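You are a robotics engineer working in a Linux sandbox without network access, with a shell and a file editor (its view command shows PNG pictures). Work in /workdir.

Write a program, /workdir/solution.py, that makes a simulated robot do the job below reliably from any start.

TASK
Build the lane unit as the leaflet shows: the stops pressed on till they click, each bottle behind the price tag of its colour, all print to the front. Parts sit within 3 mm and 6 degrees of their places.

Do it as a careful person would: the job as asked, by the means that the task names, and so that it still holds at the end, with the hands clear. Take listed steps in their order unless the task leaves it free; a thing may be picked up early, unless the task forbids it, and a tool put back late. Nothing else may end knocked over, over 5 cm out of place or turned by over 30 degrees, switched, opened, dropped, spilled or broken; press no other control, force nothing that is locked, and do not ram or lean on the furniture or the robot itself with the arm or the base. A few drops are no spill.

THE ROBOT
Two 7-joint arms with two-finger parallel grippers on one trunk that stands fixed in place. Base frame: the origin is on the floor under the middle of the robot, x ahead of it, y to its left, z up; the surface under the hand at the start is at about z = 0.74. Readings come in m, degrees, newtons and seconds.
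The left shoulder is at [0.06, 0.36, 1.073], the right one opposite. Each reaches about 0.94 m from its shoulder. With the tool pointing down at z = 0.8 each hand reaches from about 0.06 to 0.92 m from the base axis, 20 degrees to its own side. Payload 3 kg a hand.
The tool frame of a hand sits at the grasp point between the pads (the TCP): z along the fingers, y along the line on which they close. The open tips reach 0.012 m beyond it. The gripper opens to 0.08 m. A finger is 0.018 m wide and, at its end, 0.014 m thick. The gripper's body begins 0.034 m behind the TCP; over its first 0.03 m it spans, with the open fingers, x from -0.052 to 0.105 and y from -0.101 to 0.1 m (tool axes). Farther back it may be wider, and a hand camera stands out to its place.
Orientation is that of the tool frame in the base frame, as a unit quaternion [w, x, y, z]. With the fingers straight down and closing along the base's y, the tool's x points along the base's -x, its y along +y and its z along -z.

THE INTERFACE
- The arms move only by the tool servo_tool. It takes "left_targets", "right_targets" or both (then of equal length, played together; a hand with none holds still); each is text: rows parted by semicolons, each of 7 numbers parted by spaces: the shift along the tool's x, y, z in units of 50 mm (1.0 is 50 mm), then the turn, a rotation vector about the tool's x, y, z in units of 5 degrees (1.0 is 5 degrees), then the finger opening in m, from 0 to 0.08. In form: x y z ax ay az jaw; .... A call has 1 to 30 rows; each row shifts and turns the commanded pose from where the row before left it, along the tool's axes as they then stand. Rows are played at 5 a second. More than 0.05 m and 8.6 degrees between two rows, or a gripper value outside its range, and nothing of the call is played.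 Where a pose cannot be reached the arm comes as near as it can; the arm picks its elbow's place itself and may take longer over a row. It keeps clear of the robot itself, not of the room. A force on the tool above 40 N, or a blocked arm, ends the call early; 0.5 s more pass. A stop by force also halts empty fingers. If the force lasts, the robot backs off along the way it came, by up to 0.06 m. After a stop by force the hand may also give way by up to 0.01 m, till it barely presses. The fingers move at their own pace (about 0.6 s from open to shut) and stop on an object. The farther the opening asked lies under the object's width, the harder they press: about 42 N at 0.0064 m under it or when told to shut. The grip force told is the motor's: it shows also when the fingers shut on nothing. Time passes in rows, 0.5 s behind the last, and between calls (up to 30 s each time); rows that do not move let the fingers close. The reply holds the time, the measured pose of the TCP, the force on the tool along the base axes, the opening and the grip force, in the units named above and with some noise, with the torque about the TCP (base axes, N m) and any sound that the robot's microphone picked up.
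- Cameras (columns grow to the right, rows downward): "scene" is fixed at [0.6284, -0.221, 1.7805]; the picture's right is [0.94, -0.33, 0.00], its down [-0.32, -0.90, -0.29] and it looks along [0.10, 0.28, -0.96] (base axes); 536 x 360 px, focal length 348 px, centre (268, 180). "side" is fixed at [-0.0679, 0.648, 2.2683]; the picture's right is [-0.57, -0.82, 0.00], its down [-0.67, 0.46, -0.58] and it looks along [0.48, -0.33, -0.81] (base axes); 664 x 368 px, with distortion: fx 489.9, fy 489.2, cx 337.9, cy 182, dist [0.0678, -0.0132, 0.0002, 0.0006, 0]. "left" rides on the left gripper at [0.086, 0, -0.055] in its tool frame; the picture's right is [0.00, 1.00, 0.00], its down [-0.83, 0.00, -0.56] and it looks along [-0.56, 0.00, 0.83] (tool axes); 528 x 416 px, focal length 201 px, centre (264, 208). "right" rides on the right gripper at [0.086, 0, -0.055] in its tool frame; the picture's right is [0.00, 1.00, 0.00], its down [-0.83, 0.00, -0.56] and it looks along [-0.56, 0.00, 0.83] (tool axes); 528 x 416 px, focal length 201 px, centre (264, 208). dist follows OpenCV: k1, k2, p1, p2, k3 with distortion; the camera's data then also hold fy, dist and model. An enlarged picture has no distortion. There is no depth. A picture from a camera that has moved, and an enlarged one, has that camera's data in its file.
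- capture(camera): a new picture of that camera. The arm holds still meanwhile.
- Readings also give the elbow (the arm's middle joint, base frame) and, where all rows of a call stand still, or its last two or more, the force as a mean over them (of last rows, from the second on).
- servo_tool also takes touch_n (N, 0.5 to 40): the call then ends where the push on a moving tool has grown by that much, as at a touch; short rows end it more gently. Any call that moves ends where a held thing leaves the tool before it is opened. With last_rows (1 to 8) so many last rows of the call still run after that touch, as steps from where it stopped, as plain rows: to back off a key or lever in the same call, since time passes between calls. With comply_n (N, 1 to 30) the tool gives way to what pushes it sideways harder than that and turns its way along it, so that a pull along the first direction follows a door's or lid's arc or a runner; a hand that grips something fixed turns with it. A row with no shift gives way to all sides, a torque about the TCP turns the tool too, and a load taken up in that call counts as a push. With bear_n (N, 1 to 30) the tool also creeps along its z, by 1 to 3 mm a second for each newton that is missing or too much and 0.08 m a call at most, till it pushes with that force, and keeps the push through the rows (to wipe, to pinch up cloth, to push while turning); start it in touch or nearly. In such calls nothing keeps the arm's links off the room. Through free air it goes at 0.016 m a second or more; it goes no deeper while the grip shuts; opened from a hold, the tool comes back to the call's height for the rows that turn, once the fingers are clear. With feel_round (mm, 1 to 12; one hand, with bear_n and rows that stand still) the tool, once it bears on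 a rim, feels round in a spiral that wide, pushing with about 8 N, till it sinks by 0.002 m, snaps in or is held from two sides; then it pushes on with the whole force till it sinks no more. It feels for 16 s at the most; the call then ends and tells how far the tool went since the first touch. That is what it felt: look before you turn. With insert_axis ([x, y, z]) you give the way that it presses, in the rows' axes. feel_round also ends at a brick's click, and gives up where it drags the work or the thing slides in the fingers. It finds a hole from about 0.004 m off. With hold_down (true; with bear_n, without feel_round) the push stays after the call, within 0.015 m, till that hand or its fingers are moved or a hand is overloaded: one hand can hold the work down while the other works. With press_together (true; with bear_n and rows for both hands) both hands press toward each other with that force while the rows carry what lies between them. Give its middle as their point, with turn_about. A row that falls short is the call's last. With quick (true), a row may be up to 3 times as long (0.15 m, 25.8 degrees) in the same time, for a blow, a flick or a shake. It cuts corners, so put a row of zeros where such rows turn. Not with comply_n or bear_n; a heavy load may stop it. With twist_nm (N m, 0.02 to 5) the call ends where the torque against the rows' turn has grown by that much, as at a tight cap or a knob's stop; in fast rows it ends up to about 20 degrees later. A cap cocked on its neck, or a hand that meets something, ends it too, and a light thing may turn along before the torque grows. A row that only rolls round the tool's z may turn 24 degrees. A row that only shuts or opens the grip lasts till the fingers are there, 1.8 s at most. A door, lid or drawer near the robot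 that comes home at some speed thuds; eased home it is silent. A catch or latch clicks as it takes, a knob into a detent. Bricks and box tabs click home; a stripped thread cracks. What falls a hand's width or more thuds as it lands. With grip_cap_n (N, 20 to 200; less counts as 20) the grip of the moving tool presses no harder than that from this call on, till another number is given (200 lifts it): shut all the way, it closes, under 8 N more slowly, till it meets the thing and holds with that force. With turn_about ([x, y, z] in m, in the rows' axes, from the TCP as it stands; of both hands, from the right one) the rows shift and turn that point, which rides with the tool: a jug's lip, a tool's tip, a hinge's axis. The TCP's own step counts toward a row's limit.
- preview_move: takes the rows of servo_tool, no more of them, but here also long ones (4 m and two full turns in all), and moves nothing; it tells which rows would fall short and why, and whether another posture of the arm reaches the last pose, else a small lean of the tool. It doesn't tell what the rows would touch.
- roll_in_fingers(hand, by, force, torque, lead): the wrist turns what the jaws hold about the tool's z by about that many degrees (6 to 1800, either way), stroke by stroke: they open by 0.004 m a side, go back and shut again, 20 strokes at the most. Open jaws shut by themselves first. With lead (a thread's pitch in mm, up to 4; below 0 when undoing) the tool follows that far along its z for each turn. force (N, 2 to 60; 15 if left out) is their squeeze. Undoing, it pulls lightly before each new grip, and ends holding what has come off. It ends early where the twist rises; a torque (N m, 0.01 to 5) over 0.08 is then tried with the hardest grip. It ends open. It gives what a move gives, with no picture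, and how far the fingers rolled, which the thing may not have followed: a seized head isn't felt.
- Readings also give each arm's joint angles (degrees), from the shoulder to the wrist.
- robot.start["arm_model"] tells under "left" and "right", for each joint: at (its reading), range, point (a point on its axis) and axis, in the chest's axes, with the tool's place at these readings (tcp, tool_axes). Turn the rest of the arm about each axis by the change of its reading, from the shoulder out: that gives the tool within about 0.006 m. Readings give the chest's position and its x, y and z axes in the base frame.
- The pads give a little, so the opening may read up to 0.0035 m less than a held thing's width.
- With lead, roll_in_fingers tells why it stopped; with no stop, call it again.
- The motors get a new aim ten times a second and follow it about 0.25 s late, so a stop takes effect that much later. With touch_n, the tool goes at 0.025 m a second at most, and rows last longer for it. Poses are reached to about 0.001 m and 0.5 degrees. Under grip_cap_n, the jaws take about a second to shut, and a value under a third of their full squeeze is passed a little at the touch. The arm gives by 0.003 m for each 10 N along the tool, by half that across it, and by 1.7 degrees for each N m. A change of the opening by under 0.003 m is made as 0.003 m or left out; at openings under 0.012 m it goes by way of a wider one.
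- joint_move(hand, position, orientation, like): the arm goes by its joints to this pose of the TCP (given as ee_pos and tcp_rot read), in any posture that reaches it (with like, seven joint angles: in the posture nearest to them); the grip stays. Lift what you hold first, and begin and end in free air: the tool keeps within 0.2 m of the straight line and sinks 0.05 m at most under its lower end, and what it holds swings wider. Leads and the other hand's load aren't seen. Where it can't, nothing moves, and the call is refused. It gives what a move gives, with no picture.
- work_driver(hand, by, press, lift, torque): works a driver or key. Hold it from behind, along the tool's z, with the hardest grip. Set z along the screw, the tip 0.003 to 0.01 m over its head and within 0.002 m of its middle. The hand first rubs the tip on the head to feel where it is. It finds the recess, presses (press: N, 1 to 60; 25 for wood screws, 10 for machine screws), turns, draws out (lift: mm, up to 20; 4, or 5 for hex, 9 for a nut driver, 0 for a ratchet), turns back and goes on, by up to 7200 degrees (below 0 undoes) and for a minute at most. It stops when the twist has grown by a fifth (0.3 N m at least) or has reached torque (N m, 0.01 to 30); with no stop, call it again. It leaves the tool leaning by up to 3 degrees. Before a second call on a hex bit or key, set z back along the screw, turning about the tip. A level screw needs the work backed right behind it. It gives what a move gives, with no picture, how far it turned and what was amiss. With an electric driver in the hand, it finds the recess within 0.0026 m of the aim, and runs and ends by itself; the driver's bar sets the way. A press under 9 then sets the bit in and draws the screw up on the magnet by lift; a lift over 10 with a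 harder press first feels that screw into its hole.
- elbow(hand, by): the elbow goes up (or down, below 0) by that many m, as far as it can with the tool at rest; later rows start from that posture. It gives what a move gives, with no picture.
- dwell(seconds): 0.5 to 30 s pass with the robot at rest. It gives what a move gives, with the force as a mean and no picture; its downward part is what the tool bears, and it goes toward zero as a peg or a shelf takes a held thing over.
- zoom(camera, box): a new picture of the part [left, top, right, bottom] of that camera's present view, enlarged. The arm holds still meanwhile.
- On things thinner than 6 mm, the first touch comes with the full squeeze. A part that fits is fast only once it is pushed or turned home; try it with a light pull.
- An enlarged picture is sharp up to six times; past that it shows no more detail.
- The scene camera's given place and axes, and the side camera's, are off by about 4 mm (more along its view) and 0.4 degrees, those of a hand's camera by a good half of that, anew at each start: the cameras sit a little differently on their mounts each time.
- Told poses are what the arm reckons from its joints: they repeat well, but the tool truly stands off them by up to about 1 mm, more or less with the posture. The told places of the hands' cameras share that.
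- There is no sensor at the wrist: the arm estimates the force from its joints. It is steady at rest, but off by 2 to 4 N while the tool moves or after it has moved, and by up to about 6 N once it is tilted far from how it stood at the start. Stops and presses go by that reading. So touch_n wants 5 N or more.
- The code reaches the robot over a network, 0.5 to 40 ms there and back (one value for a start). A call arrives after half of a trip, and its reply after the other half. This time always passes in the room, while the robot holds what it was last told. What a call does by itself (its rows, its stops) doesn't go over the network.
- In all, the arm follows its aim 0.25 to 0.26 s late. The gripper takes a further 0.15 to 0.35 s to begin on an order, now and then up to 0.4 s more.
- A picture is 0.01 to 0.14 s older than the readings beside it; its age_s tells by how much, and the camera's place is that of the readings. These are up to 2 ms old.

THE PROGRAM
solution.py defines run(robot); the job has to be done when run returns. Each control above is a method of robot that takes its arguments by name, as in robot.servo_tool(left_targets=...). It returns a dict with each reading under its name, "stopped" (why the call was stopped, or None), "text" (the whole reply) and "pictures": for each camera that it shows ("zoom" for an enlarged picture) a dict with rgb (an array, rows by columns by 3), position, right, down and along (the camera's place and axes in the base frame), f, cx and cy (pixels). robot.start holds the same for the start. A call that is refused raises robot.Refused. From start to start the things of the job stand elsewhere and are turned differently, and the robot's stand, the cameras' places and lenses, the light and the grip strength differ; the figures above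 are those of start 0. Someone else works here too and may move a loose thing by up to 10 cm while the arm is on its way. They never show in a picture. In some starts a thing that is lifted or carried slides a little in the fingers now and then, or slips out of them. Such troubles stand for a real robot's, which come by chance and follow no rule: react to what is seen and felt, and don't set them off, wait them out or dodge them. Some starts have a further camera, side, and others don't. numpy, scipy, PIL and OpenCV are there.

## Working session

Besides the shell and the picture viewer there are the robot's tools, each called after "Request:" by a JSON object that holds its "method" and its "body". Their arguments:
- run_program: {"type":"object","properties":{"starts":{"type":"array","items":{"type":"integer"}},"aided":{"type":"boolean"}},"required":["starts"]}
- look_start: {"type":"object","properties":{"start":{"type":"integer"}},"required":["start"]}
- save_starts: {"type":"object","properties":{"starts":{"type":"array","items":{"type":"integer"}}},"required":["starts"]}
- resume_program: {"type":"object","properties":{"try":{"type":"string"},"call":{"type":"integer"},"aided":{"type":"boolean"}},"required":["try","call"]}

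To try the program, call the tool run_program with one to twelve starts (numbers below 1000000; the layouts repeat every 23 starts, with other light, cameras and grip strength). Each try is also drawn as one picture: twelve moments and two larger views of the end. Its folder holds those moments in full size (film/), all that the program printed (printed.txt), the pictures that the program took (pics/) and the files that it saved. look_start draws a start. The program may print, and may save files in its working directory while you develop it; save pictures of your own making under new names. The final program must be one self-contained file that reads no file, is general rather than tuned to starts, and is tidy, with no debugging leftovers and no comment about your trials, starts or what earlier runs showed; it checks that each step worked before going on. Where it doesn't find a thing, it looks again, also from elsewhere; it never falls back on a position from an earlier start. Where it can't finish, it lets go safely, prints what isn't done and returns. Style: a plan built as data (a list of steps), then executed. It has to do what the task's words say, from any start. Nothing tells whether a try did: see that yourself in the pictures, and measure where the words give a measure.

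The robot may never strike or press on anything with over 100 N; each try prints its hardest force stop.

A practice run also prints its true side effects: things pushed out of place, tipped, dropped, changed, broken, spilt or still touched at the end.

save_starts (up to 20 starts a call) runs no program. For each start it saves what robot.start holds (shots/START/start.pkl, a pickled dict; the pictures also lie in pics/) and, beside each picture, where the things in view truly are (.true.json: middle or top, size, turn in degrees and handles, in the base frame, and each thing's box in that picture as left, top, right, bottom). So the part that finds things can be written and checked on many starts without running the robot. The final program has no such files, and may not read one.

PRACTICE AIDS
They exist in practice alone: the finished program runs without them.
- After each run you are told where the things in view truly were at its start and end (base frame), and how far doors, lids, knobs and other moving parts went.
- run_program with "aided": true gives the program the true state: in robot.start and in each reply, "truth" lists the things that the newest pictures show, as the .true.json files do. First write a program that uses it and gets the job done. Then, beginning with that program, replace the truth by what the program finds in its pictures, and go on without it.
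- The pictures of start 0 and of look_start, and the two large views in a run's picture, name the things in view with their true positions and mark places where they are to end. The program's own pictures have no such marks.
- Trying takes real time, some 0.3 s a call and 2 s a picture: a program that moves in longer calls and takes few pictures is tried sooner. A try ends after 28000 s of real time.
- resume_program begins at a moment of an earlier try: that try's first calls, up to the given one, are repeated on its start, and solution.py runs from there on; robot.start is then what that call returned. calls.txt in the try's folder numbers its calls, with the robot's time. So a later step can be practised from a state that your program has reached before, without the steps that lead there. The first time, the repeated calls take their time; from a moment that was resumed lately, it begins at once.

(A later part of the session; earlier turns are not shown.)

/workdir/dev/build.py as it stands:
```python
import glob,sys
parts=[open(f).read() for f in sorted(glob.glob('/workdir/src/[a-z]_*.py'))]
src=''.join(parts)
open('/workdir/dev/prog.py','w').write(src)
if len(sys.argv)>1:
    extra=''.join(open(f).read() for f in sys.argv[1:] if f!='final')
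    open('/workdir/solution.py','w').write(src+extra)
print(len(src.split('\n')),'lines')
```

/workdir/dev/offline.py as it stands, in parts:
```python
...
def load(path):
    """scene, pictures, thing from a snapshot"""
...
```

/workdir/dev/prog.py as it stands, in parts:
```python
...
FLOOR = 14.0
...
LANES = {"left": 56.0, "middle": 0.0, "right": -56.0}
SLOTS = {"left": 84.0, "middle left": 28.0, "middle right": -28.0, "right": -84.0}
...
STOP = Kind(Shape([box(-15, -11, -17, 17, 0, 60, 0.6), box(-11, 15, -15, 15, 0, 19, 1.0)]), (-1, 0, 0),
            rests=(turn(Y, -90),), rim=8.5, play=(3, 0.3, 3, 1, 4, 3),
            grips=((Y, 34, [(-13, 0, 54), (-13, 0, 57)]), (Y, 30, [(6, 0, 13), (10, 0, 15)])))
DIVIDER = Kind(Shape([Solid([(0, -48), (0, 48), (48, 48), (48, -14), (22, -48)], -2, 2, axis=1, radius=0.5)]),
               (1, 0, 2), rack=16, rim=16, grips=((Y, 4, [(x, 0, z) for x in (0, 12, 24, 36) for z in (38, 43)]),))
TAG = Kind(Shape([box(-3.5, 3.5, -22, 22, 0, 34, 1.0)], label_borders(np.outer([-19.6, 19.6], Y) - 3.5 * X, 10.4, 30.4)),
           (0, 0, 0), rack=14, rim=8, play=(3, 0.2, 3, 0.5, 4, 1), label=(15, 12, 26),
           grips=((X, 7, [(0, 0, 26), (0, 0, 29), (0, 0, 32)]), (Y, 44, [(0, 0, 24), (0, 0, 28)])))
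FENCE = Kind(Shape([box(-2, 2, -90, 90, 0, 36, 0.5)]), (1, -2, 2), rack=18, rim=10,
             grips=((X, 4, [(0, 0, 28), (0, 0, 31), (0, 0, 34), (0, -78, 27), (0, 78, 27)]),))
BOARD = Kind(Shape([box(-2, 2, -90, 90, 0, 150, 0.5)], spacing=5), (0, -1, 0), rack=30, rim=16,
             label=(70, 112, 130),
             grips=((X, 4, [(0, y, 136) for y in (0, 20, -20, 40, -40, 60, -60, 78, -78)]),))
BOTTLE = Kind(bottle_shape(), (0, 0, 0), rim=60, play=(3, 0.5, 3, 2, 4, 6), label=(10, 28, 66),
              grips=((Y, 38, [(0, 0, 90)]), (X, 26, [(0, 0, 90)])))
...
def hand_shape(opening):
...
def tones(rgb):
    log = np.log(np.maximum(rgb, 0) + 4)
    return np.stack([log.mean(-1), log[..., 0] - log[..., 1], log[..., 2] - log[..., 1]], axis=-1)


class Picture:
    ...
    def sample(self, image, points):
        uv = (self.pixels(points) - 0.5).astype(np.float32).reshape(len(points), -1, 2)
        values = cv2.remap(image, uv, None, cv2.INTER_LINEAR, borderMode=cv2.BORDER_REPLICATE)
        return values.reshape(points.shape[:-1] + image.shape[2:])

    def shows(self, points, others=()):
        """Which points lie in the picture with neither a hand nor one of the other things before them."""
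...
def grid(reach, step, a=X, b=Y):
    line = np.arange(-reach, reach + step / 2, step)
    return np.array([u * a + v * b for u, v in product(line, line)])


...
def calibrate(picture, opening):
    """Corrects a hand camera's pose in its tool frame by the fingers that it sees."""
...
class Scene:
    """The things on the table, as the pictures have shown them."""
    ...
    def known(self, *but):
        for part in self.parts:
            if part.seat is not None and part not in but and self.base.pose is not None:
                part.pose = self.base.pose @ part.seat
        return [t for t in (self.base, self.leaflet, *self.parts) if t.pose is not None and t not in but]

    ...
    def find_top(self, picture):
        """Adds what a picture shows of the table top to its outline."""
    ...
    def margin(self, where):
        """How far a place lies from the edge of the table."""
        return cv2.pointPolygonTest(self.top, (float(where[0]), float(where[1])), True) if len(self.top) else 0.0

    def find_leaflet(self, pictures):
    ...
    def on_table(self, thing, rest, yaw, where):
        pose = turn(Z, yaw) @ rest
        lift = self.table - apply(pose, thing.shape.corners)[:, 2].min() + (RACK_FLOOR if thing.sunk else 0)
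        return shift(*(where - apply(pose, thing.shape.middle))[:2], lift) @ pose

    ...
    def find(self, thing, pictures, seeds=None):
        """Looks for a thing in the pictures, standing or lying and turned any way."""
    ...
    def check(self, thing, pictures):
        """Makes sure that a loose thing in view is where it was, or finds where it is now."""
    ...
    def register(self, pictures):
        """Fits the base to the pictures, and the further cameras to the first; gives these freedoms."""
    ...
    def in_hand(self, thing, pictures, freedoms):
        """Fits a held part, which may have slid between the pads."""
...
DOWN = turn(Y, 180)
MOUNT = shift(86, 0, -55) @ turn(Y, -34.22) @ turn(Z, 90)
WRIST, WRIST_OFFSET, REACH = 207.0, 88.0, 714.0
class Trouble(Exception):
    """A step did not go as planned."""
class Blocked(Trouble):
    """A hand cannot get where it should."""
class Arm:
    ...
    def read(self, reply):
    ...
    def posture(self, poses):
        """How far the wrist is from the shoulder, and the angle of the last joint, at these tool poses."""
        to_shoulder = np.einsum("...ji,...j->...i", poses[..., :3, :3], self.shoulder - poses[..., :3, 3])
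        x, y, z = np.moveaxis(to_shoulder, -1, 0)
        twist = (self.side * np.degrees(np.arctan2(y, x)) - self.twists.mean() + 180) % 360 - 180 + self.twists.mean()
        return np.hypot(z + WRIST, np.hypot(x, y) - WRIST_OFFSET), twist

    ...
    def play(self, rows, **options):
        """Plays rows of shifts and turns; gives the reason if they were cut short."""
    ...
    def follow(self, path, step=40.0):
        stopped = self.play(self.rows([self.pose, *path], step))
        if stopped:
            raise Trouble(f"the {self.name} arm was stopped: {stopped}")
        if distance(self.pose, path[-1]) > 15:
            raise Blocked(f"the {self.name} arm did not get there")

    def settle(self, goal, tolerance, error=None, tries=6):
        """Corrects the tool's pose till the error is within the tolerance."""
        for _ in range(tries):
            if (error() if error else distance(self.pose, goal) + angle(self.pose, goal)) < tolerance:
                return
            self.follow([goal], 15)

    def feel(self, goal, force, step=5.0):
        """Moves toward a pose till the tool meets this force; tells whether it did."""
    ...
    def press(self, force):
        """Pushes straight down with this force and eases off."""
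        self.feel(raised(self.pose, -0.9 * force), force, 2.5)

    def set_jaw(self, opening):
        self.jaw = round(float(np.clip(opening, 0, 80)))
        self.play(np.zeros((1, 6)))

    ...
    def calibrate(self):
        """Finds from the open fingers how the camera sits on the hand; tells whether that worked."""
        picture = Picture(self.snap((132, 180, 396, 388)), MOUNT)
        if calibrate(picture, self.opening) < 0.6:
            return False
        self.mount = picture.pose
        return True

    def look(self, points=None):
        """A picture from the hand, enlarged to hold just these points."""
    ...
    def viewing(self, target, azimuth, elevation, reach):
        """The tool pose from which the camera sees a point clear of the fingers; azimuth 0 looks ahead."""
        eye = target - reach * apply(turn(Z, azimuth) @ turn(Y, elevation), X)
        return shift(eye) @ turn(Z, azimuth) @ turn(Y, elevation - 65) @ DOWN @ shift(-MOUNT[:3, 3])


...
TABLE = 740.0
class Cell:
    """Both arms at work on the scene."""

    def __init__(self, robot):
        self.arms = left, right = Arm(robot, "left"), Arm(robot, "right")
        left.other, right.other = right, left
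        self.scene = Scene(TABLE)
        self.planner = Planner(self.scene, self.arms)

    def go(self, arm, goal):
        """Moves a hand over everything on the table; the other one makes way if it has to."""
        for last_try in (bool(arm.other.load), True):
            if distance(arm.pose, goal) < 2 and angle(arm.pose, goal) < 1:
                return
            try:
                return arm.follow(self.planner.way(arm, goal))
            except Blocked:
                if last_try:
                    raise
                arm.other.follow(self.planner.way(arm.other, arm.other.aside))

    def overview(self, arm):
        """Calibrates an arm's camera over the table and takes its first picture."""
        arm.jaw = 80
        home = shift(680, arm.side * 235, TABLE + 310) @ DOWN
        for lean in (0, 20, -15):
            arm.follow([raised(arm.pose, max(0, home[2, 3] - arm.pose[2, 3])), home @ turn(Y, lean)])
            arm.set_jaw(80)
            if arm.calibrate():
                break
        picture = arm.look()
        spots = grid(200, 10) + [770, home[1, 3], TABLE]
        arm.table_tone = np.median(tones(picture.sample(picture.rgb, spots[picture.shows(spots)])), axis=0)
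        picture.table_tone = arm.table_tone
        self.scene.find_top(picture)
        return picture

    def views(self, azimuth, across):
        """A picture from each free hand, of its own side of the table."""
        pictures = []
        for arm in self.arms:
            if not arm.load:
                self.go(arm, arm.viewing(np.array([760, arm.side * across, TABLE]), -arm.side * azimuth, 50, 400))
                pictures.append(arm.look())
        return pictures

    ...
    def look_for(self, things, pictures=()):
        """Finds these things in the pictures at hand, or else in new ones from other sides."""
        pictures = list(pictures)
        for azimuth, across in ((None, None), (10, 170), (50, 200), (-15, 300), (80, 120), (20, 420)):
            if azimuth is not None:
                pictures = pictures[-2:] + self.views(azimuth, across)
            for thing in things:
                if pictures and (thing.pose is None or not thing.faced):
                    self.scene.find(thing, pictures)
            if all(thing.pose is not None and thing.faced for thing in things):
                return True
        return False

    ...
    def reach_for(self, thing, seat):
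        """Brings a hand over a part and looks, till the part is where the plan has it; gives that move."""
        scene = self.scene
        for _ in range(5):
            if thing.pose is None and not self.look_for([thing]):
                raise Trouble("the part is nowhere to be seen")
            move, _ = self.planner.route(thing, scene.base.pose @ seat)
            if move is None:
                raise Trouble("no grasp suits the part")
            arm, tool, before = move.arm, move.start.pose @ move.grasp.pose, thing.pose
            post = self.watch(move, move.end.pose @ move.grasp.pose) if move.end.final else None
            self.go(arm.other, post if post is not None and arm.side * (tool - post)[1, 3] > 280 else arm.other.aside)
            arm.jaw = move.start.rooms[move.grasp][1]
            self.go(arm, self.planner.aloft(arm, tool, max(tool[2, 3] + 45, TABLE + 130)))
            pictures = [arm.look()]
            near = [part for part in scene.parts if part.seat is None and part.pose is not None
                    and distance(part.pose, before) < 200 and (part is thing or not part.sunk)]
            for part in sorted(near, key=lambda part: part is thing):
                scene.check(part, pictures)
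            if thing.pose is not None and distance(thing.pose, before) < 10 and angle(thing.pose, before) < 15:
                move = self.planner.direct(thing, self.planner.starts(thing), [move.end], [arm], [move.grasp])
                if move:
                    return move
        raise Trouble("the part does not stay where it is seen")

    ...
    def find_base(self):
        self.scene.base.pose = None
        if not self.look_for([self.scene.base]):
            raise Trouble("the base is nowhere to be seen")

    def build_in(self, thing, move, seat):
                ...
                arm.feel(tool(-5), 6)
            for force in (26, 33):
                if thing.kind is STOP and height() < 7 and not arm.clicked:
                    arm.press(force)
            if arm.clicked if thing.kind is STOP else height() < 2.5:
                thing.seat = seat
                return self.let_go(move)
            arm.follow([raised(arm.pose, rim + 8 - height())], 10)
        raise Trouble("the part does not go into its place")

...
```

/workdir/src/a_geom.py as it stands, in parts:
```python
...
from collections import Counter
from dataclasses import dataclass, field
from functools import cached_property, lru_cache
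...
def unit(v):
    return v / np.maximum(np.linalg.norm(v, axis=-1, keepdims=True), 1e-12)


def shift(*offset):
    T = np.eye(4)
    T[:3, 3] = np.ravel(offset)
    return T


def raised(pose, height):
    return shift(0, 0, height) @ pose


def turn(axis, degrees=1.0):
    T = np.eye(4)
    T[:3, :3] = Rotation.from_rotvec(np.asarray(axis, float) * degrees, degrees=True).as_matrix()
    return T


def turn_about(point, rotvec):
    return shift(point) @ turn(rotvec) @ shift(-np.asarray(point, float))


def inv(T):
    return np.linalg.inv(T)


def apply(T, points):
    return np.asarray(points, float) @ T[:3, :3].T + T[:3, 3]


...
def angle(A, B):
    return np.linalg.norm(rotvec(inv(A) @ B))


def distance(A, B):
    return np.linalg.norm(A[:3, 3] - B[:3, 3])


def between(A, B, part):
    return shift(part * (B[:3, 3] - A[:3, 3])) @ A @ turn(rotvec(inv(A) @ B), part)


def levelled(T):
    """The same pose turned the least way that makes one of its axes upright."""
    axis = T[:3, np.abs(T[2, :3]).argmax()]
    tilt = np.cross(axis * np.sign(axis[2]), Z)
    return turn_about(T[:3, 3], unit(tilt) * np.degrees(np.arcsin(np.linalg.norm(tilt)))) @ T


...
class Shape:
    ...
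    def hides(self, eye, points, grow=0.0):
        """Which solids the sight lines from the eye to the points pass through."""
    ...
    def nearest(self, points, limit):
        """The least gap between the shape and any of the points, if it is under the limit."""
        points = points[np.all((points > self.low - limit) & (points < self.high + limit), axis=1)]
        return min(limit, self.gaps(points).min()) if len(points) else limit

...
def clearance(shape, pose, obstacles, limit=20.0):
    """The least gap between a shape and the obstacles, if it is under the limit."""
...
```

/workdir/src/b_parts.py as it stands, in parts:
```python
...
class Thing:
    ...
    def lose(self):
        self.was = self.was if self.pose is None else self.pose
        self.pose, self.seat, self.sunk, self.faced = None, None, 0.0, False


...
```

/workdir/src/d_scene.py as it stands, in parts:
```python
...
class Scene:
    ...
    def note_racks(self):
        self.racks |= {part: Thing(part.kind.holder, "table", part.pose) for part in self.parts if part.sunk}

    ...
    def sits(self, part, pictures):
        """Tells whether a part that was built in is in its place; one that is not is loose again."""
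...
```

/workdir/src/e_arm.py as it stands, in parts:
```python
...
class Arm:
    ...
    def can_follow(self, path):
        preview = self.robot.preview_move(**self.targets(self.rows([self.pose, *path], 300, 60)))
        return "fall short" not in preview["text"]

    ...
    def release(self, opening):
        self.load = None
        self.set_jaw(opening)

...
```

```bash
cd /workdir && cat > src/f_plan.py <<'EOF'


# ---------------------------------------------------------------- grasps and ways

DETOUR, HANDOVER = 25.0, 45.0        # prices of taking a part anew from the table, or from the other hand


@dataclass(eq=False)
class Grasp:
    pose: np.ndarray         # of the tool, in the part's frame
    width: float
    price: float = 0.0
    shallow: bool = False    # only the finger tips reach the part


@lru_cache(maxsize=None)
def grasps_of(kind):
    found = []
    for grip in kind.grips:
        leans = range(-180, 180, 15) if grip.spare else range(-120, 121, 5)
        for (rank, point), lean, flip in product(enumerate(grip.points), leans, (0, 180)):
            pose = shift(point) @ turn(grip.axis, lean) @ turn(np.cross(Y, grip.axis), 90) @ turn(Z, flip) @ DOWN
            pose = pose @ shift(0, 0, -grip.depth)
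            if clearance(hand_shape(grip.width + 6), pose, [(kind.shape, np.eye(4))], 3) > 2.5:
                found.append(Grasp(pose, grip.width, 0.6 * rank + 10 * grip.spare + grip.depth, grip.depth > 8))
    return found


def approach(tool):
    """The side from which the fingers come to a grasp: from above, if the pads allow it."""
    across = tool[:3, 1]
    return unit(Z - across[2] * across) if abs(across[2]) < 0.7 else -tool[:3, 2]


@dataclass(eq=False)
class Stand:
    """A part's pose where it is taken or let go."""
    pose: np.ndarray
    spare: tuple = (16,)     # by how much the jaws may be wider than the part there; the best first
    price: float = 0.0
    askew: float = 0.0       # of the pads against the part, about its y
    rooms: dict = field(default_factory=dict)

    def tool(self, grasp_poses):
        tools = self.pose @ grasp_poses
        tools[..., :3, :3] = turn(self.pose[:3, 1], self.askew)[:3, :3] @ tools[..., :3, :3]
        return tools


@dataclass(eq=False)
class Move:
    price: float
    arm: Arm
    grasp: Grasp
    start: Stand             # None for a part that is held already
    end: Stand
    final: bool = False      # whether the end is the part's place on the base
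    passed: Grasp = None     # with which the other hand takes the part over at the end

    def __lt__(self, other):
        return self.price < other.price


def gap(shape, pose, obstacles, limit=20.0):
    return clearance(shape, pose, obstacles, min(limit, apply(pose, shape.corners)[:, 2].min() - TABLE))


def hands_part(kind, first, second):
    """Whether each of two hands can come to its grasp of a part, and leave it, while the other holds on."""
    for (moving, still), back in product(((first, second), (second, first)), (0, 20, 45)):
        hand, pose = hand_shape(moving.width + 14), moving.pose @ shift(0, 0, -back)
        if (clearance(hand, pose, [(hand_shape(still.width), still.pose)], 8) < 7
                or clearance(hand, pose, [(kind.shape, np.eye(4))], 3) < 2):
            return False
    return True


class Planner:
    def __init__(self, scene, arms):
        self.scene, self.arms = scene, arms
        self.spurned = []        # parts, arms and grasps that have not worked together
        self.random = np.random.default_rng(0)

    def room(self, thing, stand, grasp):
        """A price for the tightness of a grasp and of the way to it, and the jaws' opening for it."""
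        if grasp not in stand.rooms:
            obstacles, tool, best = self.scene.obstacles(thing), stand.tool(grasp.pose), (np.inf, 0)
            poses = [shift(back * approach(tool)) @ tool for back in (0, 12, 30, 60)]
            for rank, spare in enumerate(stand.spare):
                opening, least = max(grasp.width + spare, 12), 6.0
                for pose in poses:
                    least = gap(hand_shape(opening), pose, obstacles, least) if least > 1.2 else least
                if least > 1.2 and all(clearance(hand_shape(opening), pose, [(thing.shape, stand.pose)], 1) > 0
                                       for pose in poses[1:]):
                    best = min(best, (rank + 0.4 * (6 - least) ** 2, opening))
                if least > 5 or least < -8:
                    break
            stand.rooms[grasp] = best
        return stand.rooms[grasp]

    def moves(self, thing, ends, starts=(None,), arms=None, grasps=None):
        """The ways to take a part from one of the starts to one of the ends with one grasp; the cheapest first."""
        grasps = grasps or grasps_of(thing.kind)
        poses, corners, queue = np.array([g.pose for g in grasps]), hand_shape(40).corners, []
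        for arm, start, end in product(arms or self.arms, starts, ends):
            prices = np.array([g.price for g in grasps])
            for failed in (grasp.pose for *pair, grasp in self.spurned if pair == [thing, arm]):
                prices += 25 * np.exp(-4 * np.sum((poses - failed)[:, :3, :3] ** 2, axis=(1, 2)))
            for stand in filter(None, (start, end)):
                tools = stand.tool(poses)
                prices += stand.price + (arm.strain(tools) + arm.strain(raised(tools, 40))) / 2
                prices += max(0, -arm.side * stand.pose[1, 3]) / 25
                prices[(tools[:, 2, :3] @ corners.T).min(1) + tools[:, 2, 3] < TABLE + 1.2] = np.inf
            queue += [(Move(prices[k], arm, grasps[k], start, end), False) for k in np.flatnonzero(prices < np.inf)]
        heapq.heapify(queue)
        while queue:
            move, priced = heapq.heappop(queue)
            if priced:
                yield move
                continue
            for stand in sorted(filter(None, (move.start, move.end)), key=lambda stand: -len(stand.rooms)):
                move.price += self.room(thing, stand, move.grasp)[0] if move.price < np.inf else 0
            if move.price < np.inf:
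                heapq.heappush(queue, (move, True))

    def source(self, thing):
        """Where a part's next move begins. The board's rack is so far off that the pads may meet it askew."""
        for arm in self.arms:
            if arm.load is thing:
                return dict(arms=[arm], grasps=[Grasp(inv(arm.grip), arm.width)])
        slants = (-4, -2, 2, 4) if thing.kind is BOARD else ()
        return dict(starts=[Stand(thing.pose, (20, 12, 7)),
                            *(Stand(thing.pose, (20,), 1.5 * abs(slant), slant) for slant in slants)])

    def direct(self, thing, goal, source=None):
        move = next(self.moves(thing, [goal], **(source or self.source(thing))), None)
        if move:
            move.final = True
        return move

    def clear_places(self, thing, rest=np.eye(4)):
        """For clear places on the table near the robot, the poses that a part could take there in this attitude."""
        others, shape = self.scene.obstacles(thing), thing.shape
        spots = grid(400, 40) + [620, 0, TABLE]
        prices = np.linalg.norm(spots - thing.middle, axis=1) + 2 * np.abs(spots[:, 0] - 620)
        for spot in spots[np.argsort(prices)[:150]]:
            poses = [on_table(shape, shift(spot) @ turn(Z, yaw) @ rest @ shift(-apply(rest, 0 * X) @ rest[:3, :3])
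                              @ shift(-shape.middle)) for yaw in range(-180, 180, 20)]
            poses = [pose for pose in poses if min(map(self.scene.margin, apply(pose, shape.corners)[::3])) > 35
                     and clearance(shape, pose, others, 26) > 25]
            if poses:
                yield poses

    def by_table(self, thing, goal, source, bound):
        """The cheapest move that stands a part on the table so that a new grasp takes it to the goal."""
        best, tips = None, (0, -8, -15) if thing.kind is STOP and thing.pose[2, 2] < 0.9 else (0,)
        for count, poses in enumerate(islice(self.clear_places(thing), 8)):
            for pose in poses if count < 2 or bound == np.inf else ():
                stands = [Stand(pose @ turn_about(thing.shape.low[0] * X, tip * Y), price=-tip / 4) for tip in tips]
                move = next(self.moves(thing, stands, **source), None)
                if move and move.price + DETOUR < bound:
                    onward = self.direct(thing, goal, dict(starts=[Stand(pose, (20, 12))]))
                    move.price += DETOUR + (onward.price if onward else np.inf)
                    if move.price < bound:
                        best, bound = move, move.price
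        return best

    def by_hand(self, thing, ends, source, bound):
        """The cheapest move that passes a part to the other hand, which then takes it to one of the ends."""
        gives = list(islice(self.moves(thing, [None], **source), 40))
        takes = [take for arm in {give.arm.other for give in gives}
                 for take in islice(self.moves(thing, ends, arms=[arm], grasps=grasps_of(thing.kind)[::3]), 80)]
        pairs = [(give, take) for give, take in product(gives, takes) if give.arm is not take.arm]
        best = None
        for give, take in sorted(pairs, key=lambda pair: pair[0].price + pair[1].price)[:2000]:
            price = give.price + take.price + HANDOVER
            if price + 10 < bound and hands_part(thing.kind, give.grasp, take.grasp):
                strain, pose = self.meeting(thing, give, take)
                if price + strain < bound:
                    bound = price + strain
                    best = Move(bound, give.arm, give.grasp, give.start, Stand(pose), passed=take.grasp)
        return best

    def meeting(self, thing, give, take):
        """A price, and the part's pose in the air where two hands can both hold it."""
        spins = self.random.normal(size=(2000, 4))
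        spins[:200, :2] = 0
        poses = np.tile(np.eye(4), (len(spins), 1, 1))
        poses[:, :3, :3] = Rotation.from_quat(spins).as_matrix()
        poses[:, :3, 3] = self.random.uniform([610, -100, TABLE + 110], [660, 100, TABLE + 230], (len(spins), 3))
        poses = poses @ shift(-thing.shape.middle)
        prices, spread = (1 - poses[:, 2, 2]) * thing.shape.extent / 5, 0.0
        for move, back in product((give, take), (0, 90)):
            tools = poses @ move.grasp.pose @ shift(0, 0, -back)
            prices += move.arm.strain(tools) / 2
            spread += move.arm.side * move.arm.posture(tools)[0][:, 1] / 2
        prices += np.maximum(380 - spread, 0) / 15
        obstacles = self.scene.obstacles(thing)
        for k in np.argsort(prices)[:12]:
            held = [(hand_shape(move.grasp.width), poses[k] @ move.grasp.pose) for move in (give, take)]
            if spread[k] > 200 and all(gap(*body, obstacles, 40) > 35 for body in [(thing.shape, poses[k]), *held]):
                return prices[k], poses[k]
        return np.inf, None

    def anywhere(self, thing, source):
        """A move to a clear place of the table, with the part upright if that can be."""
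        grasp = next(self.moves(thing, [None], **source)).grasp
        for rest in (np.eye(4), levelled(DOWN @ inv(grasp.pose))):
            for poses in islice(self.clear_places(thing, shift(-rest[:3, 3]) @ rest), 8):
                move = next(self.moves(thing, [Stand(pose) for pose in poses], **source), None)
                if move:
                    return move
        return None

    def route(self, thing, goal):
        """The next move on a part's way to its goal; where no grasp suits both ends, the part is taken anew."""
        source = self.source(thing)
        best = self.direct(thing, goal, source)
        if best and best.price < DETOUR + 15 or not any(self.moves(thing, [None], **source)):
            return best
        if thing.kind is not BOARD:
            best = self.by_table(thing, goal, source, best.price if best else np.inf) or best
        best = self.by_hand(thing, [goal], source, best.price if best else np.inf) or best
        if best or thing.kind is BOARD:
            return best
        upright = [Stand(pose) for pose in next(self.clear_places(thing), ())]
        return self.by_hand(thing, upright, source, np.inf) or self.anywhere(thing, source)

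    @staticmethod
    def aloft(arm, pose, height):
        """The pose at another height, drawn in as far as the arm's reach demands."""
        pose = raised(pose, height - pose[2, 3])
        poses = np.array([shift(k * unit((arm.shoulder - pose[:3, 3]) * [1, 1, 0])) @ pose for k in range(0, 200, 2)])
        return poses[np.argmax(arm.posture(poses)[1] < REACH)]

    def leeway(self, arm, pose, obstacles):
        """How clear hand, wrist and load are of the obstacles, and the load of the table's edge."""
        wrist = arm.posture(pose)[0]
        least = gap(hand_shape(max(arm.jaw, round(arm.opening))), pose, obstacles)
        least = min(least, *(shape.nearest(apply(inv(at), wrist[None]), 80) - 60 for shape, at in obstacles))
        if not arm.load:
            return least
        held = pose @ arm.grip
        return min(gap(arm.load.shape, held, obstacles, least + 10) - 10,
                   self.scene.margin(apply(held, arm.load.shape.middle)) - 25)

    def way(self, arm, goal):
        """Tool poses that lead to the goal over everything on the table."""
        start, obstacles = arm.pose, self.scene.obstacles(arm.load) + [arm.other.hand]
        tight = [(self.leeway(arm, end, obstacles) - 1, end) for end in (start, goal)]

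        def clear(path):
            poses = np.array([between(a, b, part) for a, b in zip([start, *path], path)
                              for part in np.linspace(0, 1, 2 + int(distance(a, b) / 15 + angle(a, b) / 8))[1:]])
            return arm.posture(poses)[1].max() < REACH + 4 and all(
                self.leeway(arm, pose, obstacles) >= min(15, *(least + 0.1 * max(0, distance(pose, end) - 30)
                                                               for least, end in tight)) for pose in poses)

        def upright(part):
            where = between(start, goal, part)[:3, 3]
            twist = np.interp(part, (0, 1), [arm.posture(end)[2] for end in (start, goal)])
            heading = np.degrees(np.arctan2(*(where - arm.shoulder)[1::-1]))
            return shift(where) @ turn(Z, heading + arm.side * twist) @ DOWN

        for via in ([], [upright(0.5)], [shift(-90 * X) @ upright(0.5)], [upright(part) for part in (0.1, 0.5, 0.9)]):
            paths = ([*(self.aloft(arm, pose, max(start[2, 3], goal[2, 3]) + extra) for pose in (start, *via, goal)), goal]
                     for extra in (0, 30, 60, 100, 150, 210))
            path = next(filter(clear, paths), None)
            if path and arm.can_follow(path):
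                return path
        raise Blocked(f"the {arm.name} hand has no clear way")

    def post(self, arm, target, tool, opening):
        """A pose from which an arm watches the other one at work on the target, well clear of it."""
        working = [(hand_shape(opening), raised(tool, height)) for height in (0, 60, 120)]
        obstacles = working + self.scene.obstacles(arm.other.load)
        best = (-np.inf, arm.aside)
        for azimuth, reach, elevation in product((55, 40, 70, 25), (380, 450, 520), (40, 30)):
            pose = viewing(target, -arm.side * azimuth, elevation, reach)
            least = gap(hand_shape(80), pose, obstacles, 70)
            if arm.strain(pose) < np.inf and least > 40:
                eye = apply(inv(tool), apply(pose, MOUNT[:3, 3]))
                hidden = hand_shape(opening).hides(eye, apply(inv(tool), target + grid(40, 20))).any(axis=1).mean()
                merit = least - abs(azimuth - 55) / 2 - reach / 10 + elevation / 2 - 60 * hidden
                best = max(best, (merit, pose), key=lambda item: item[0])
        return best[1]

    def lookout(self, target, azimuth):
        """The free arm, and its pose, that sees a place best from this side; None if neither can."""
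        obstacles, best = self.scene.obstacles(), (np.inf, None)
        for arm, elevation, reach in product(self.arms, (55, 70, 40), (280, 360, 450)):
            pose = viewing(target, azimuth, elevation, reach)
            price = arm.strain(pose) + reach / 40 + abs(elevation - 55) / 5 + max(0, -arm.side * pose[1, 3]) / 25
            if price < best[0] and not arm.load and gap(hand_shape(80), pose, obstacles, 60) > 50:
                best = (price, (arm, pose))
        return best[1]
EOF
python3 - <<'EOF'
p='/workdir/src/f_plan.py'; s=open(p).read()
s=s.replace('''            poses = [on_table(shape, shift(spot) @ turn(Z, yaw) @ rest @ shift(-apply(rest, 0 * X) @ rest[:3, :3])
                              @ shift(-shape.middle)) for yaw in range(-180, 180, 20)]
''','''            poses = [on_table(shape, shift(spot) @ turn(Z, yaw) @ rest @ shift(-shape.middle))
                     for yaw in range(-180, 180, 20)]
''')
open(p,'w').write(s)
EOF
cat > src/g_cell.py <<'EOF'


# ---------------------------------------------------------------- handling

def around(point, reach):
    return point + reach * np.vstack([np.eye(3), -np.eye(3)]) * [1, 1, 0.4]


class Cell:
    """Both arms at work on the scene."""

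    def __init__(self, robot):
        self.arms = left, right = Arm(robot, "left"), Arm(robot, "right")
        left.other, right.other = right, left
        self.scene = Scene()
        self.planner = Planner(self.scene, self.arms)

    def go(self, arm, goal):
        """Moves a hand over everything on the table; the other one makes way if it has to."""
        for last_try in (bool(arm.other.load), True):
            if distance(arm.pose, goal) < 2 and angle(arm.pose, goal) < 1:
                return
            try:
                return arm.follow(self.planner.way(arm, goal))
            except Blocked:
                if last_try:
                    raise
                arm.other.follow(self.planner.way(arm.other, arm.other.aside))

    def look_from(self, arm, pose, points=None):
        """A list with the picture from there; empty if the hand cannot get there."""
        try:
            self.go(arm, pose)
        except Blocked:
            return []
        return [arm.look(points)]

    def overview(self, arm):
        """Calibrates an arm's camera over the table and takes its first picture."""
        arm.jaw = 80
        home = shift(680, arm.side * 235, TABLE + 310) @ DOWN
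        for lean in (0, 20, -15):
            arm.follow([raised(arm.pose, max(0, home[2, 3] - arm.pose[2, 3])), home @ turn(Y, lean)])
            arm.set_jaw(80)
            if arm.calibrate():
                break
        picture = arm.look()
        spots = grid(200, 10) + [770, home[1, 3], TABLE]
        arm.table_tone = np.median(tones(picture.sample(picture.rgb, spots[picture.shows(spots)])), axis=0)
        picture.table_tone = arm.table_tone
        self.scene.find_top(picture)
        return picture

    def wide_views(self, azimuth, across):
        """A picture from each free hand, of its own side of the table."""
        return [picture for arm in self.arms if not arm.load for picture in self.look_from(
            arm, viewing(np.array([760, arm.side * across, TABLE]), -arm.side * azimuth, 50, 400))]

    def close_views(self, target, reach, azimuths=(-50, 50, 0)):
        """Pictures of one place from several sides."""
        lookouts = filter(None, (self.planner.lookout(target, azimuth) for azimuth in azimuths))
        return [picture for arm, pose in lookouts for picture in self.look_from(arm, pose, around(target, reach))]

    def survey(self):
        pictures = [self.overview(arm) for arm in self.arms] + self.wide_views(55, 230)
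        self.find_base(pictures)
        self.scene.find_leaflet(pictures)
        self.look_for(self.scene.parts, pictures)
        self.scene.note_racks()

    def look_for(self, things, pictures=()):
        """Finds these things in the pictures at hand, or else in new ones from other sides."""
        pictures = list(pictures)
        for side in (None, (10, 170), (50, 200), (-15, 300), (80, 120), (20, 420)):
            if side:
                pictures = pictures[-2:] + self.wide_views(*side)
            for thing in things:
                if pictures and (thing.pose is None or not thing.faced and thing.was is None):
                    self.scene.find(thing, pictures)
            if all(thing.pose is not None and (thing.faced or thing.was is not None) for thing in things):
                return

    def find_base(self, pictures=()):
        self.scene.base.lose()
        self.look_for([self.scene.base], pictures)
        if self.scene.base.pose is None:
            raise Trouble("the base is nowhere to be seen")

    def find_again(self, thing):
        """Looks for a lost part where it was and then all over the table, and takes a close look at it."""
        if thing.was is not None:
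            self.scene.find(thing, self.close_views(np.append(thing.was[:2, 3], TABLE + 20), 170))
        self.look_for([thing])
        if thing.pose is not None and not (thing.resting and thing.faced):
            self.scene.find(thing, self.close_views(thing.middle, thing.shape.extent + 30, (20, -70, 70)))
        if thing.pose is None:
            raise Trouble("the part is nowhere to be seen")

    def goal(self, seat):
        return Stand(self.scene.base.pose @ seat, (8, 5))

    def watch(self, move, tool):
        target = self.scene.base.pose[:3, 3] * 0.4 + move.end.pose[:3, 3] * 0.6 + 25 * Z
        return self.planner.post(move.arm.other, target, tool, move.grasp.width + 8)

    def reach_for(self, thing, move):
        """Brings a hand over a part and looks; gives the move made to fit, or None if the part is not as expected."""
        scene, arm, tool, before = self.scene, move.arm, move.start.tool(move.grasp.pose), thing.pose
        post = self.watch(move, move.end.pose @ move.grasp.pose) if move.final else arm.other.aside
        self.go(arm.other, post if arm.side * (tool - post)[1, 3] > 280 else arm.other.aside)
        arm.jaw = move.start.rooms[move.grasp][1]
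        above = shift(45 * approach(tool)) @ tool
        self.go(arm, self.planner.aloft(arm, above, max(above[2, 3], TABLE + 130)))
        pictures = [arm.look()]
        for part in scene.known(thing):
            if part.kind.grips and part.seat is None and not part.sunk and distance(part.pose, before) < 200:
                scene.check(part, pictures)
        scene.check(thing, pictures)
        if thing.pose is None or distance(thing.pose, before) > 10 or angle(thing.pose, before) > 15:
            return None
        ends = [None if move.passed else move.end]
        fitted = next(self.planner.moves(thing, ends, self.planner.source(thing)["starts"], [arm], [move.grasp]), None)
        return fitted and replace(move, start=fitted.start)

    def close_on(self, arm, thing, grasp, tool, side):
        """Comes to a grasp from this side and shuts the fingers; backs off if they do not hold the part."""
        before, opening = shift(45 * side) @ tool, arm.jaw
        arm.follow([before], 15)
        arm.settle(before, 1.5)
        met = arm.feel(tool @ shift(0, 0, 3 * grasp.shallow), 7)
        if not met or grasp.shallow and distance(arm.pose, tool) < 4:
            if not grasp.shallow:
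                arm.settle(tool, 0.7, tries=3)
            arm.set_jaw(0)
            if max(grasp.width - 4, 2) < arm.opening < grasp.width + 2.5:
                arm.load, arm.grip, arm.width = thing, inv(grasp.pose), grasp.width
                return
            arm.set_jaw(opening)
        arm.follow([before], 15)
        raise Blocked("the fingers do not get hold of the part")

    def take(self, thing, move):
        arm, tool = move.arm, move.start.tool(move.grasp.pose)
        arm.jaw = opening = move.start.rooms[move.grasp][1]
        self.close_on(arm, thing, move.grasp, tool, approach(tool))
        thing.sunk, lifted = 0.0, raised(arm.pose, 45)
        if arm.feel(lifted, 18) and arm.feel(lifted, 12):
            arm.release(opening)
            thing.lose()
            raise Blocked("the part is stuck")

    def let_go(self, move):
        arm = move.arm
        arm.release(move.end.rooms[move.grasp][1])
        clear = shift(25 * approach(arm.pose)) @ arm.pose
        arm.follow([clear, self.planner.aloft(arm, clear, arm.pose[2, 3] + 70)], 15)

    def set_down(self, thing, move):
        arm, tool = move.arm, move.end.pose @ move.grasp.pose
        self.go(arm, raised(tool, 30))
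        arm.feel(raised(tool, -5), 7)
        self.let_go(move)
        thing.pose = on_table(thing.shape, levelled(thing.pose))

    def hand_over(self, thing, move):
        giver, taker, grasp = move.arm, move.arm.other, move.passed
        self.go(giver, move.end.pose @ move.grasp.pose)
        taker.jaw = grasp.width + 14
        self.go(taker, thing.pose @ grasp.pose @ shift(0, 0, -90))
        giver.rest()
        self.scene.in_hand(thing, [arm.look(around(thing.middle, thing.shape.extent + 20)) for arm in (giver, taker)])
        giver.grip, tool = inv(giver.pose) @ thing.pose, thing.pose @ grasp.pose
        if angle(tool, taker.pose) < 30 and hands_part(thing.kind, Grasp(inv(giver.grip), giver.width), grasp):
            self.close_on(taker, thing, grasp, tool, -tool[:3, 2])
            giver.release(giver.width + 14)
            giver.follow([giver.pose @ shift(0, 0, -90)], 15)
            self.go(giver, giver.aside)

    def look_at_base(self, arm, thing):
        """A picture from each hand of a part at the base, and the freedoms of the base and the cameras in them."""
        under = np.vstack([thing.corners * [1, 1, 0] + [dx, dy, TABLE] for dx, dy in product((-55, 55), repeat=2)])
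        pictures = [arm.look(np.vstack([thing.corners, under])),
                    arm.other.look(np.vstack([thing.corners, self.scene.base.corners]))]
        if arm.load:
            thing.pose = arm.pose @ arm.grip
        return pictures, self.scene.register(pictures)

    def measure(self, arm):
        """Finds how the held part and the base stand to each other; tells whether the base is still there."""
        arm.rest()
        pictures, freedoms = self.look_at_base(arm, arm.load)
        if freedoms:
            self.scene.in_hand(arm.load, pictures, freedoms)
            arm.grip = inv(arm.pose) @ arm.load.pose
        return bool(freedoms)

    def build_in(self, thing, move, seat):
        """Lines a held part up with its place and lowers it home; leaves off if the grasp no longer suits."""
        arm, scene, rim = move.arm, self.scene, thing.kind.rim
        foot = thing.shape.corners[thing.shape.corners[:, 2] < 1]

        def tool(height):
            return raised(scene.base.pose @ seat, height) @ inv(arm.grip)

        def offsets():
            return apply(inv(scene.base.pose @ seat) @ thing.pose, foot) - foot

        def height():
            return offsets()[:, 2].max()

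        def stray():
            return np.abs(offsets()[:, :2]).max()

        self.go(arm, tool(rim + 35))
        self.go(arm.other, self.watch(move, tool(0)))
        if arm.feel(tool(rim + 10), 8):
            arm.follow([raised(arm.pose, 8)])
        for _ in range(5):
            if not self.measure(arm):
                arm.follow([self.planner.aloft(arm, arm.pose, arm.pose[2, 3] + 90)], 15)
                return self.find_base()
            if distance(inv(arm.grip), move.grasp.pose) > 5 or angle(inv(arm.grip), move.grasp.pose) > 5:
                return arm.follow([raised(arm.pose, 20)], 15)
            near = stray() < 2.5
            arm.follow([tool(max(height(), rim + 6))], 15)
            if arm.feel(tool(rim + 3), 8) or not near:
                continue
            arm.settle(tool(rim + 3), 0.3, stray, 8)
            if self.lower(arm, tool, height):
                thing.seat = seat
                return self.let_go(move)
            arm.feel(raised(arm.pose, rim + 10 - height()), 18)
        raise Blocked("the part does not go into its place")

    def lower(self, arm, tool, height):
        """Lowers a part that is lined up, and presses a stop on; tells whether it went home."""
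        kind, arm.clicked = arm.load.kind, False
        arm.feel(tool(-5), 6)
        smooth = height() < 2.5
        if height() > 5:
            arm.play(np.zeros((5, 6)), bear_n=8, feel_round=3, insert_axis=list(-arm.pose[2, :3]))
            arm.feel(tool(-5), 6)
        if kind is not STOP:
            return smooth or height() < 6 and self.measure(arm) and height() < 2.5
        for force in (26, 33):
            if height() < 7 and not arm.clicked:
                arm.press(force)
        return arm.clicked

    def confirm(self, arm, thing):
        """Looks whether a part that was just let go sits in its place; a stop has shown that by its click."""
        if thing.kind is not STOP:
            pictures, freedoms = self.look_at_base(arm, thing)
            if freedoms and not self.scene.sits(thing, pictures):
                raise Trouble("the part does not sit in its place")

    def install(self, thing, seat):
        """Brings a part to its place on the base, by as many grasps as that takes."""
        for _ in range(10):
            if thing.pose is None:
                self.find_again(thing)
            move = self.planner.route(thing, self.goal(seat))
            if move is None:
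                if not any(arm.load for arm in self.arms):
                    thing.lose()
                raise Trouble("no grasp suits the part")
            try:
                self.carry_out(thing, move, seat)
            except Blocked:
                self.planner.spurned.append((thing, move.arm, move.grasp))
                raise
            if thing.seat is not None:
                return self.confirm(move.arm, thing)
        raise Trouble("the part cannot be brought to its place")

    def carry_out(self, thing, move, seat):
        if move.start:
            move = self.reach_for(thing, move)
            if move is None:
                return
            self.take(thing, move)
        if move.final:
            self.build_in(thing, move, seat)
        elif move.passed:
            self.hand_over(thing, move)
        else:
            self.set_down(thing, move)

    def inspect(self):
        """Looks the unit over from both sides; parts that are out of place become loose again."""
        scene = self.scene
        pictures = self.close_views(scene.base.middle + 40 * Z, 170, (-45, 45))
        if pictures and scene.register(pictures):
            for part in scene.parts:
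                if part.seat is not None and part.kind is not STOP:
                    scene.sits(part, pictures)

    def back_off(self, put_down):
        """Lifts the hands clear after a trouble and, if asked, puts a held part on the table."""
        for arm in self.arms:
            if arm.pose[2, 3] < TABLE + 110:
                arm.feel(self.planner.aloft(arm, arm.pose, arm.pose[2, 3] + 60), 15)
            move = put_down and arm.load and self.planner.anywhere(arm.load, self.planner.source(arm.load))
            if move:
                self.set_down(arm.load, move)

    def withdraw(self):
        for arm in self.arms:
            self.go(arm, arm.aside)
EOF
cat > src/h_steps.py <<'EOF'


# ---------------------------------------------------------------- the job

@dataclass(eq=False)
class Step:
    stage: int               # the leaflet's picture; steps of one stage may come in any order
    name: str
    kind: Kind
    colour: str
    seat: np.ndarray         # the part's pose on the base
    price: float = 0.0       # a higher one lets other steps of the stage go first


def make_plan():
    lanes = list(zip(LANES, LANES.values(), ("green", "yellow", "orange")))
    return [*(Step(2, f"{lane} stop", STOP, "black", shift(8.6, y, FLOOR)) for lane, y, _ in lanes),
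            *(Step(3, f"{slot} divider", DIVIDER, "white", shift(13.2, y, FLOOR)) for slot, y in SLOTS.items()),
            *(Step(4, f"{colour} tag", TAG, colour, shift(-67, y, FLOOR), 10 * (y == 0)) for _, y, colour in lanes),
            Step(5, "front fence", FENCE, "pale blue", shift(-41, 0, FLOOR)),
            *(Step(6, f"{colour} bottle", BOTTLE, colour, shift(-21, y, FLOOR), 10 * (y == 0))
              for _, y, colour in lanes),
            Step(7, "back board", BOARD, "teal", shift(67.5, 0, FLOOR))]


def undone(cell, plan):
    return [step for step in plan if not any(part.seat is step.seat for part in cell.scene.parts)]


def next_up(cell, steps, failures):
    """Of the steps of the earliest stage, the one to do now, with the part for it. Strayed parts go first."""
    options = []
    for step, part in product(steps, [arm.load for arm in cell.arms if arm.load] or cell.scene.parts):
        if step.stage == steps[0].stage and (part.kind, part.colour) == (step.kind, step.colour) and part.seat is None:
            move = part.pose is not None and cell.planner.direct(part, cell.goal(step.seat))
            price = (move.price if move else 200) + step.price - 1000 * (part.was is not None)
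            options.append((price + 100 * failures[step] + 400 * failures[part], step, part))
    return min(options, key=lambda option: option[0])[1:]


def execute(cell, plan):
    """Works through the plan till a last look finds every part in its place, or a step keeps failing."""
    failures = Counter()
    for _ in range(3):
        while steps := undone(cell, plan):
            if cell.scene.base.pose is None:
                cell.find_base()
            step, part = next_up(cell, steps, failures)
            try:
                cell.install(part, step.seat)
            except Trouble as trouble:
                print(f"{step.name}: {trouble}")
                failures.update([step, part])
                if failures[step] > 7:
                    return
                with suppress(Trouble):
                    cell.back_off(put_down=failures[step] % 2 == 0 and part.kind is not BOARD)
        cell.inspect()
        if not undone(cell, plan):
            return


def run(robot):
    cell, plan = Cell(robot), make_plan()
    for action in (lambda: (cell.survey(), execute(cell, plan)), lambda: cell.back_off(put_down=True), cell.withdraw):
        try:
            action()
        except (Trouble, robot.Refused) as trouble:
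            print(trouble)
    left = [step.name for step in undone(cell, plan)]
    print(f"Not done: {', '.join(left)}." if left else "The lane unit is built.")
EOF
sed -i 's/^from dataclasses import dataclass, field$/from contextlib import suppress\nfrom dataclasses import dataclass, field, replace/' src/a_geom.py
python3 dev/build.py; python3 -c "
import sys,time; sys.path.insert(0,'dev')
from prog import *
for k in (STOP,DIVIDER,TAG,FENCE,BOARD,BOTTLE):
    t=time.time(); print(len(grasps_of(k)), round(time.time()-t,2))
"; cat /tmp/t5.py
```

```text
1717 lines
417 0.2
758 0.3
714 0.2
612 0.32
340 0.24
270 0.18
import sys; sys.path.insert(0,'/workdir/dev')
from offline import *
import glob
class R: pass
def scene_of(i):
    th={}
    for f in glob.glob(f'/workdir/shots/{i}/pics/*.true.json'):
        for t in json.load(open(f))['things']: th[(t['name'],tuple(t['centre']))]=t
    r=R(); r.start=pickle.load(open(f'/workdir/shots/{i}/start.pkl','rb'))
    S=Scene(740.); S.top=np.array([[540,-550],[1200,-550],[1200,650],[540,650]],np.float32)
    free=[S.base]+S.parts
    for t in th.values():
        k=[k for k,n in NAMES.items() if n in t['name'] or (n=='base' and 'unit base' in t['name'])]
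        if not k: continue
        p=next(p for p in free if p.kind is k[0]); free.remove(p)
        p.sunk=max(p.kind.rack-6,0); p.faced=True
        p.pose=S.on_table(p,turn(Y,-90) if t['tilt'] else np.eye(4),t['yaw']+90,np.array(t['centre'])*1000)
        if p.sunk: S.note_rack(p)
    if S.base.pose is None:
        f=next(p for p in S.parts if p.kind is BOARD and p.pose is not None); S.base.pose=shift(765,f.pose[1,3]-280,740)
    tg=sorted([p for p in S.parts if p.kind is TAG and p.pose is not None],key=lambda p:p.pose[1,3]); S.parts=[p for p in S.parts if p.kind is not TAG]+tg
    arms=[Arm(r,'left'),Arm(r,'right')]; arms[0].other,arms[1].other=arms[::-1]
    return S,arms
SEQ=[(STOP,shift(8.6,y,14)) for y in LANES.values()]+[(DIVIDER,shift(13.2,y,14)) for y in list(SLOTS.values())[::-1]]+[(TAG,shift(-67,y,14)) for y in (56,-56,0)]+[(FENCE,shift(-41,0,14))]+[(BOTTLE,shift(-21,y,14)) for y in (56,-56,0)]+[(BOARD,shift(67.5,0,14))]
def desc(m):
    g=m.grasp.pose; a,b=m.start.pose@g,m.end.pose@g
    f=lambda T:f"lean{np.degrees(np.arccos(min(1,-T[2,2]))):.0f} r{m.arm.posture(T)[0]:.0f} q{m.arm.posture(T)[1]:.0f}"
    return f"{m.arm.name[0]} {m.price:.0f} at{g[:3,3].astype(int).tolist()} w{m.grasp.width} [{f(a)} {m.start.rooms[m.grasp][0]:.1f}/{m.start.rooms[m.grasp][1]}] [{f(b)} {m.end.rooms[m.grasp][0]:.1f}]"
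if __name__=='__main__':
  verbose=len(sys.argv)<5
  for i in map(int,sys.argv[1:]):
    S,arms=scene_of(i); P=Planner(S,arms); print('==',i,S.base.pose[:2,3],end=' ' if not verbose else '\n')
    for kind,seat in SEQ:
        c=[p for p in S.parts if p.kind is kind and p.seat is None and p.pose is not None]
        if not c: print('?',end=' '); continue
        t=c[0]
        for leg in range(3):
            t0=time.time(); m,tot=P.route(t,S.base.pose@seat); straight=not m or m.end.final
            if verbose: print(NAMES[kind],desc(m) if m else None,'' if straight else 'VIA',f'{time.time()-t0:.1f}s')
            else: print(NAMES[kind][:3]+(f"{m.arm.name[0]}{m.price:.0f}" if m else 'NONE')+('' if straight else '>'),end=' ')
            if straight: break
            t.pose=S.on_table(t,np.eye(4),yaw_of(m.end.pose),apply(m.end.pose,t.shape.middle))
        t.seat=seat; t.sunk=0
    print()
```

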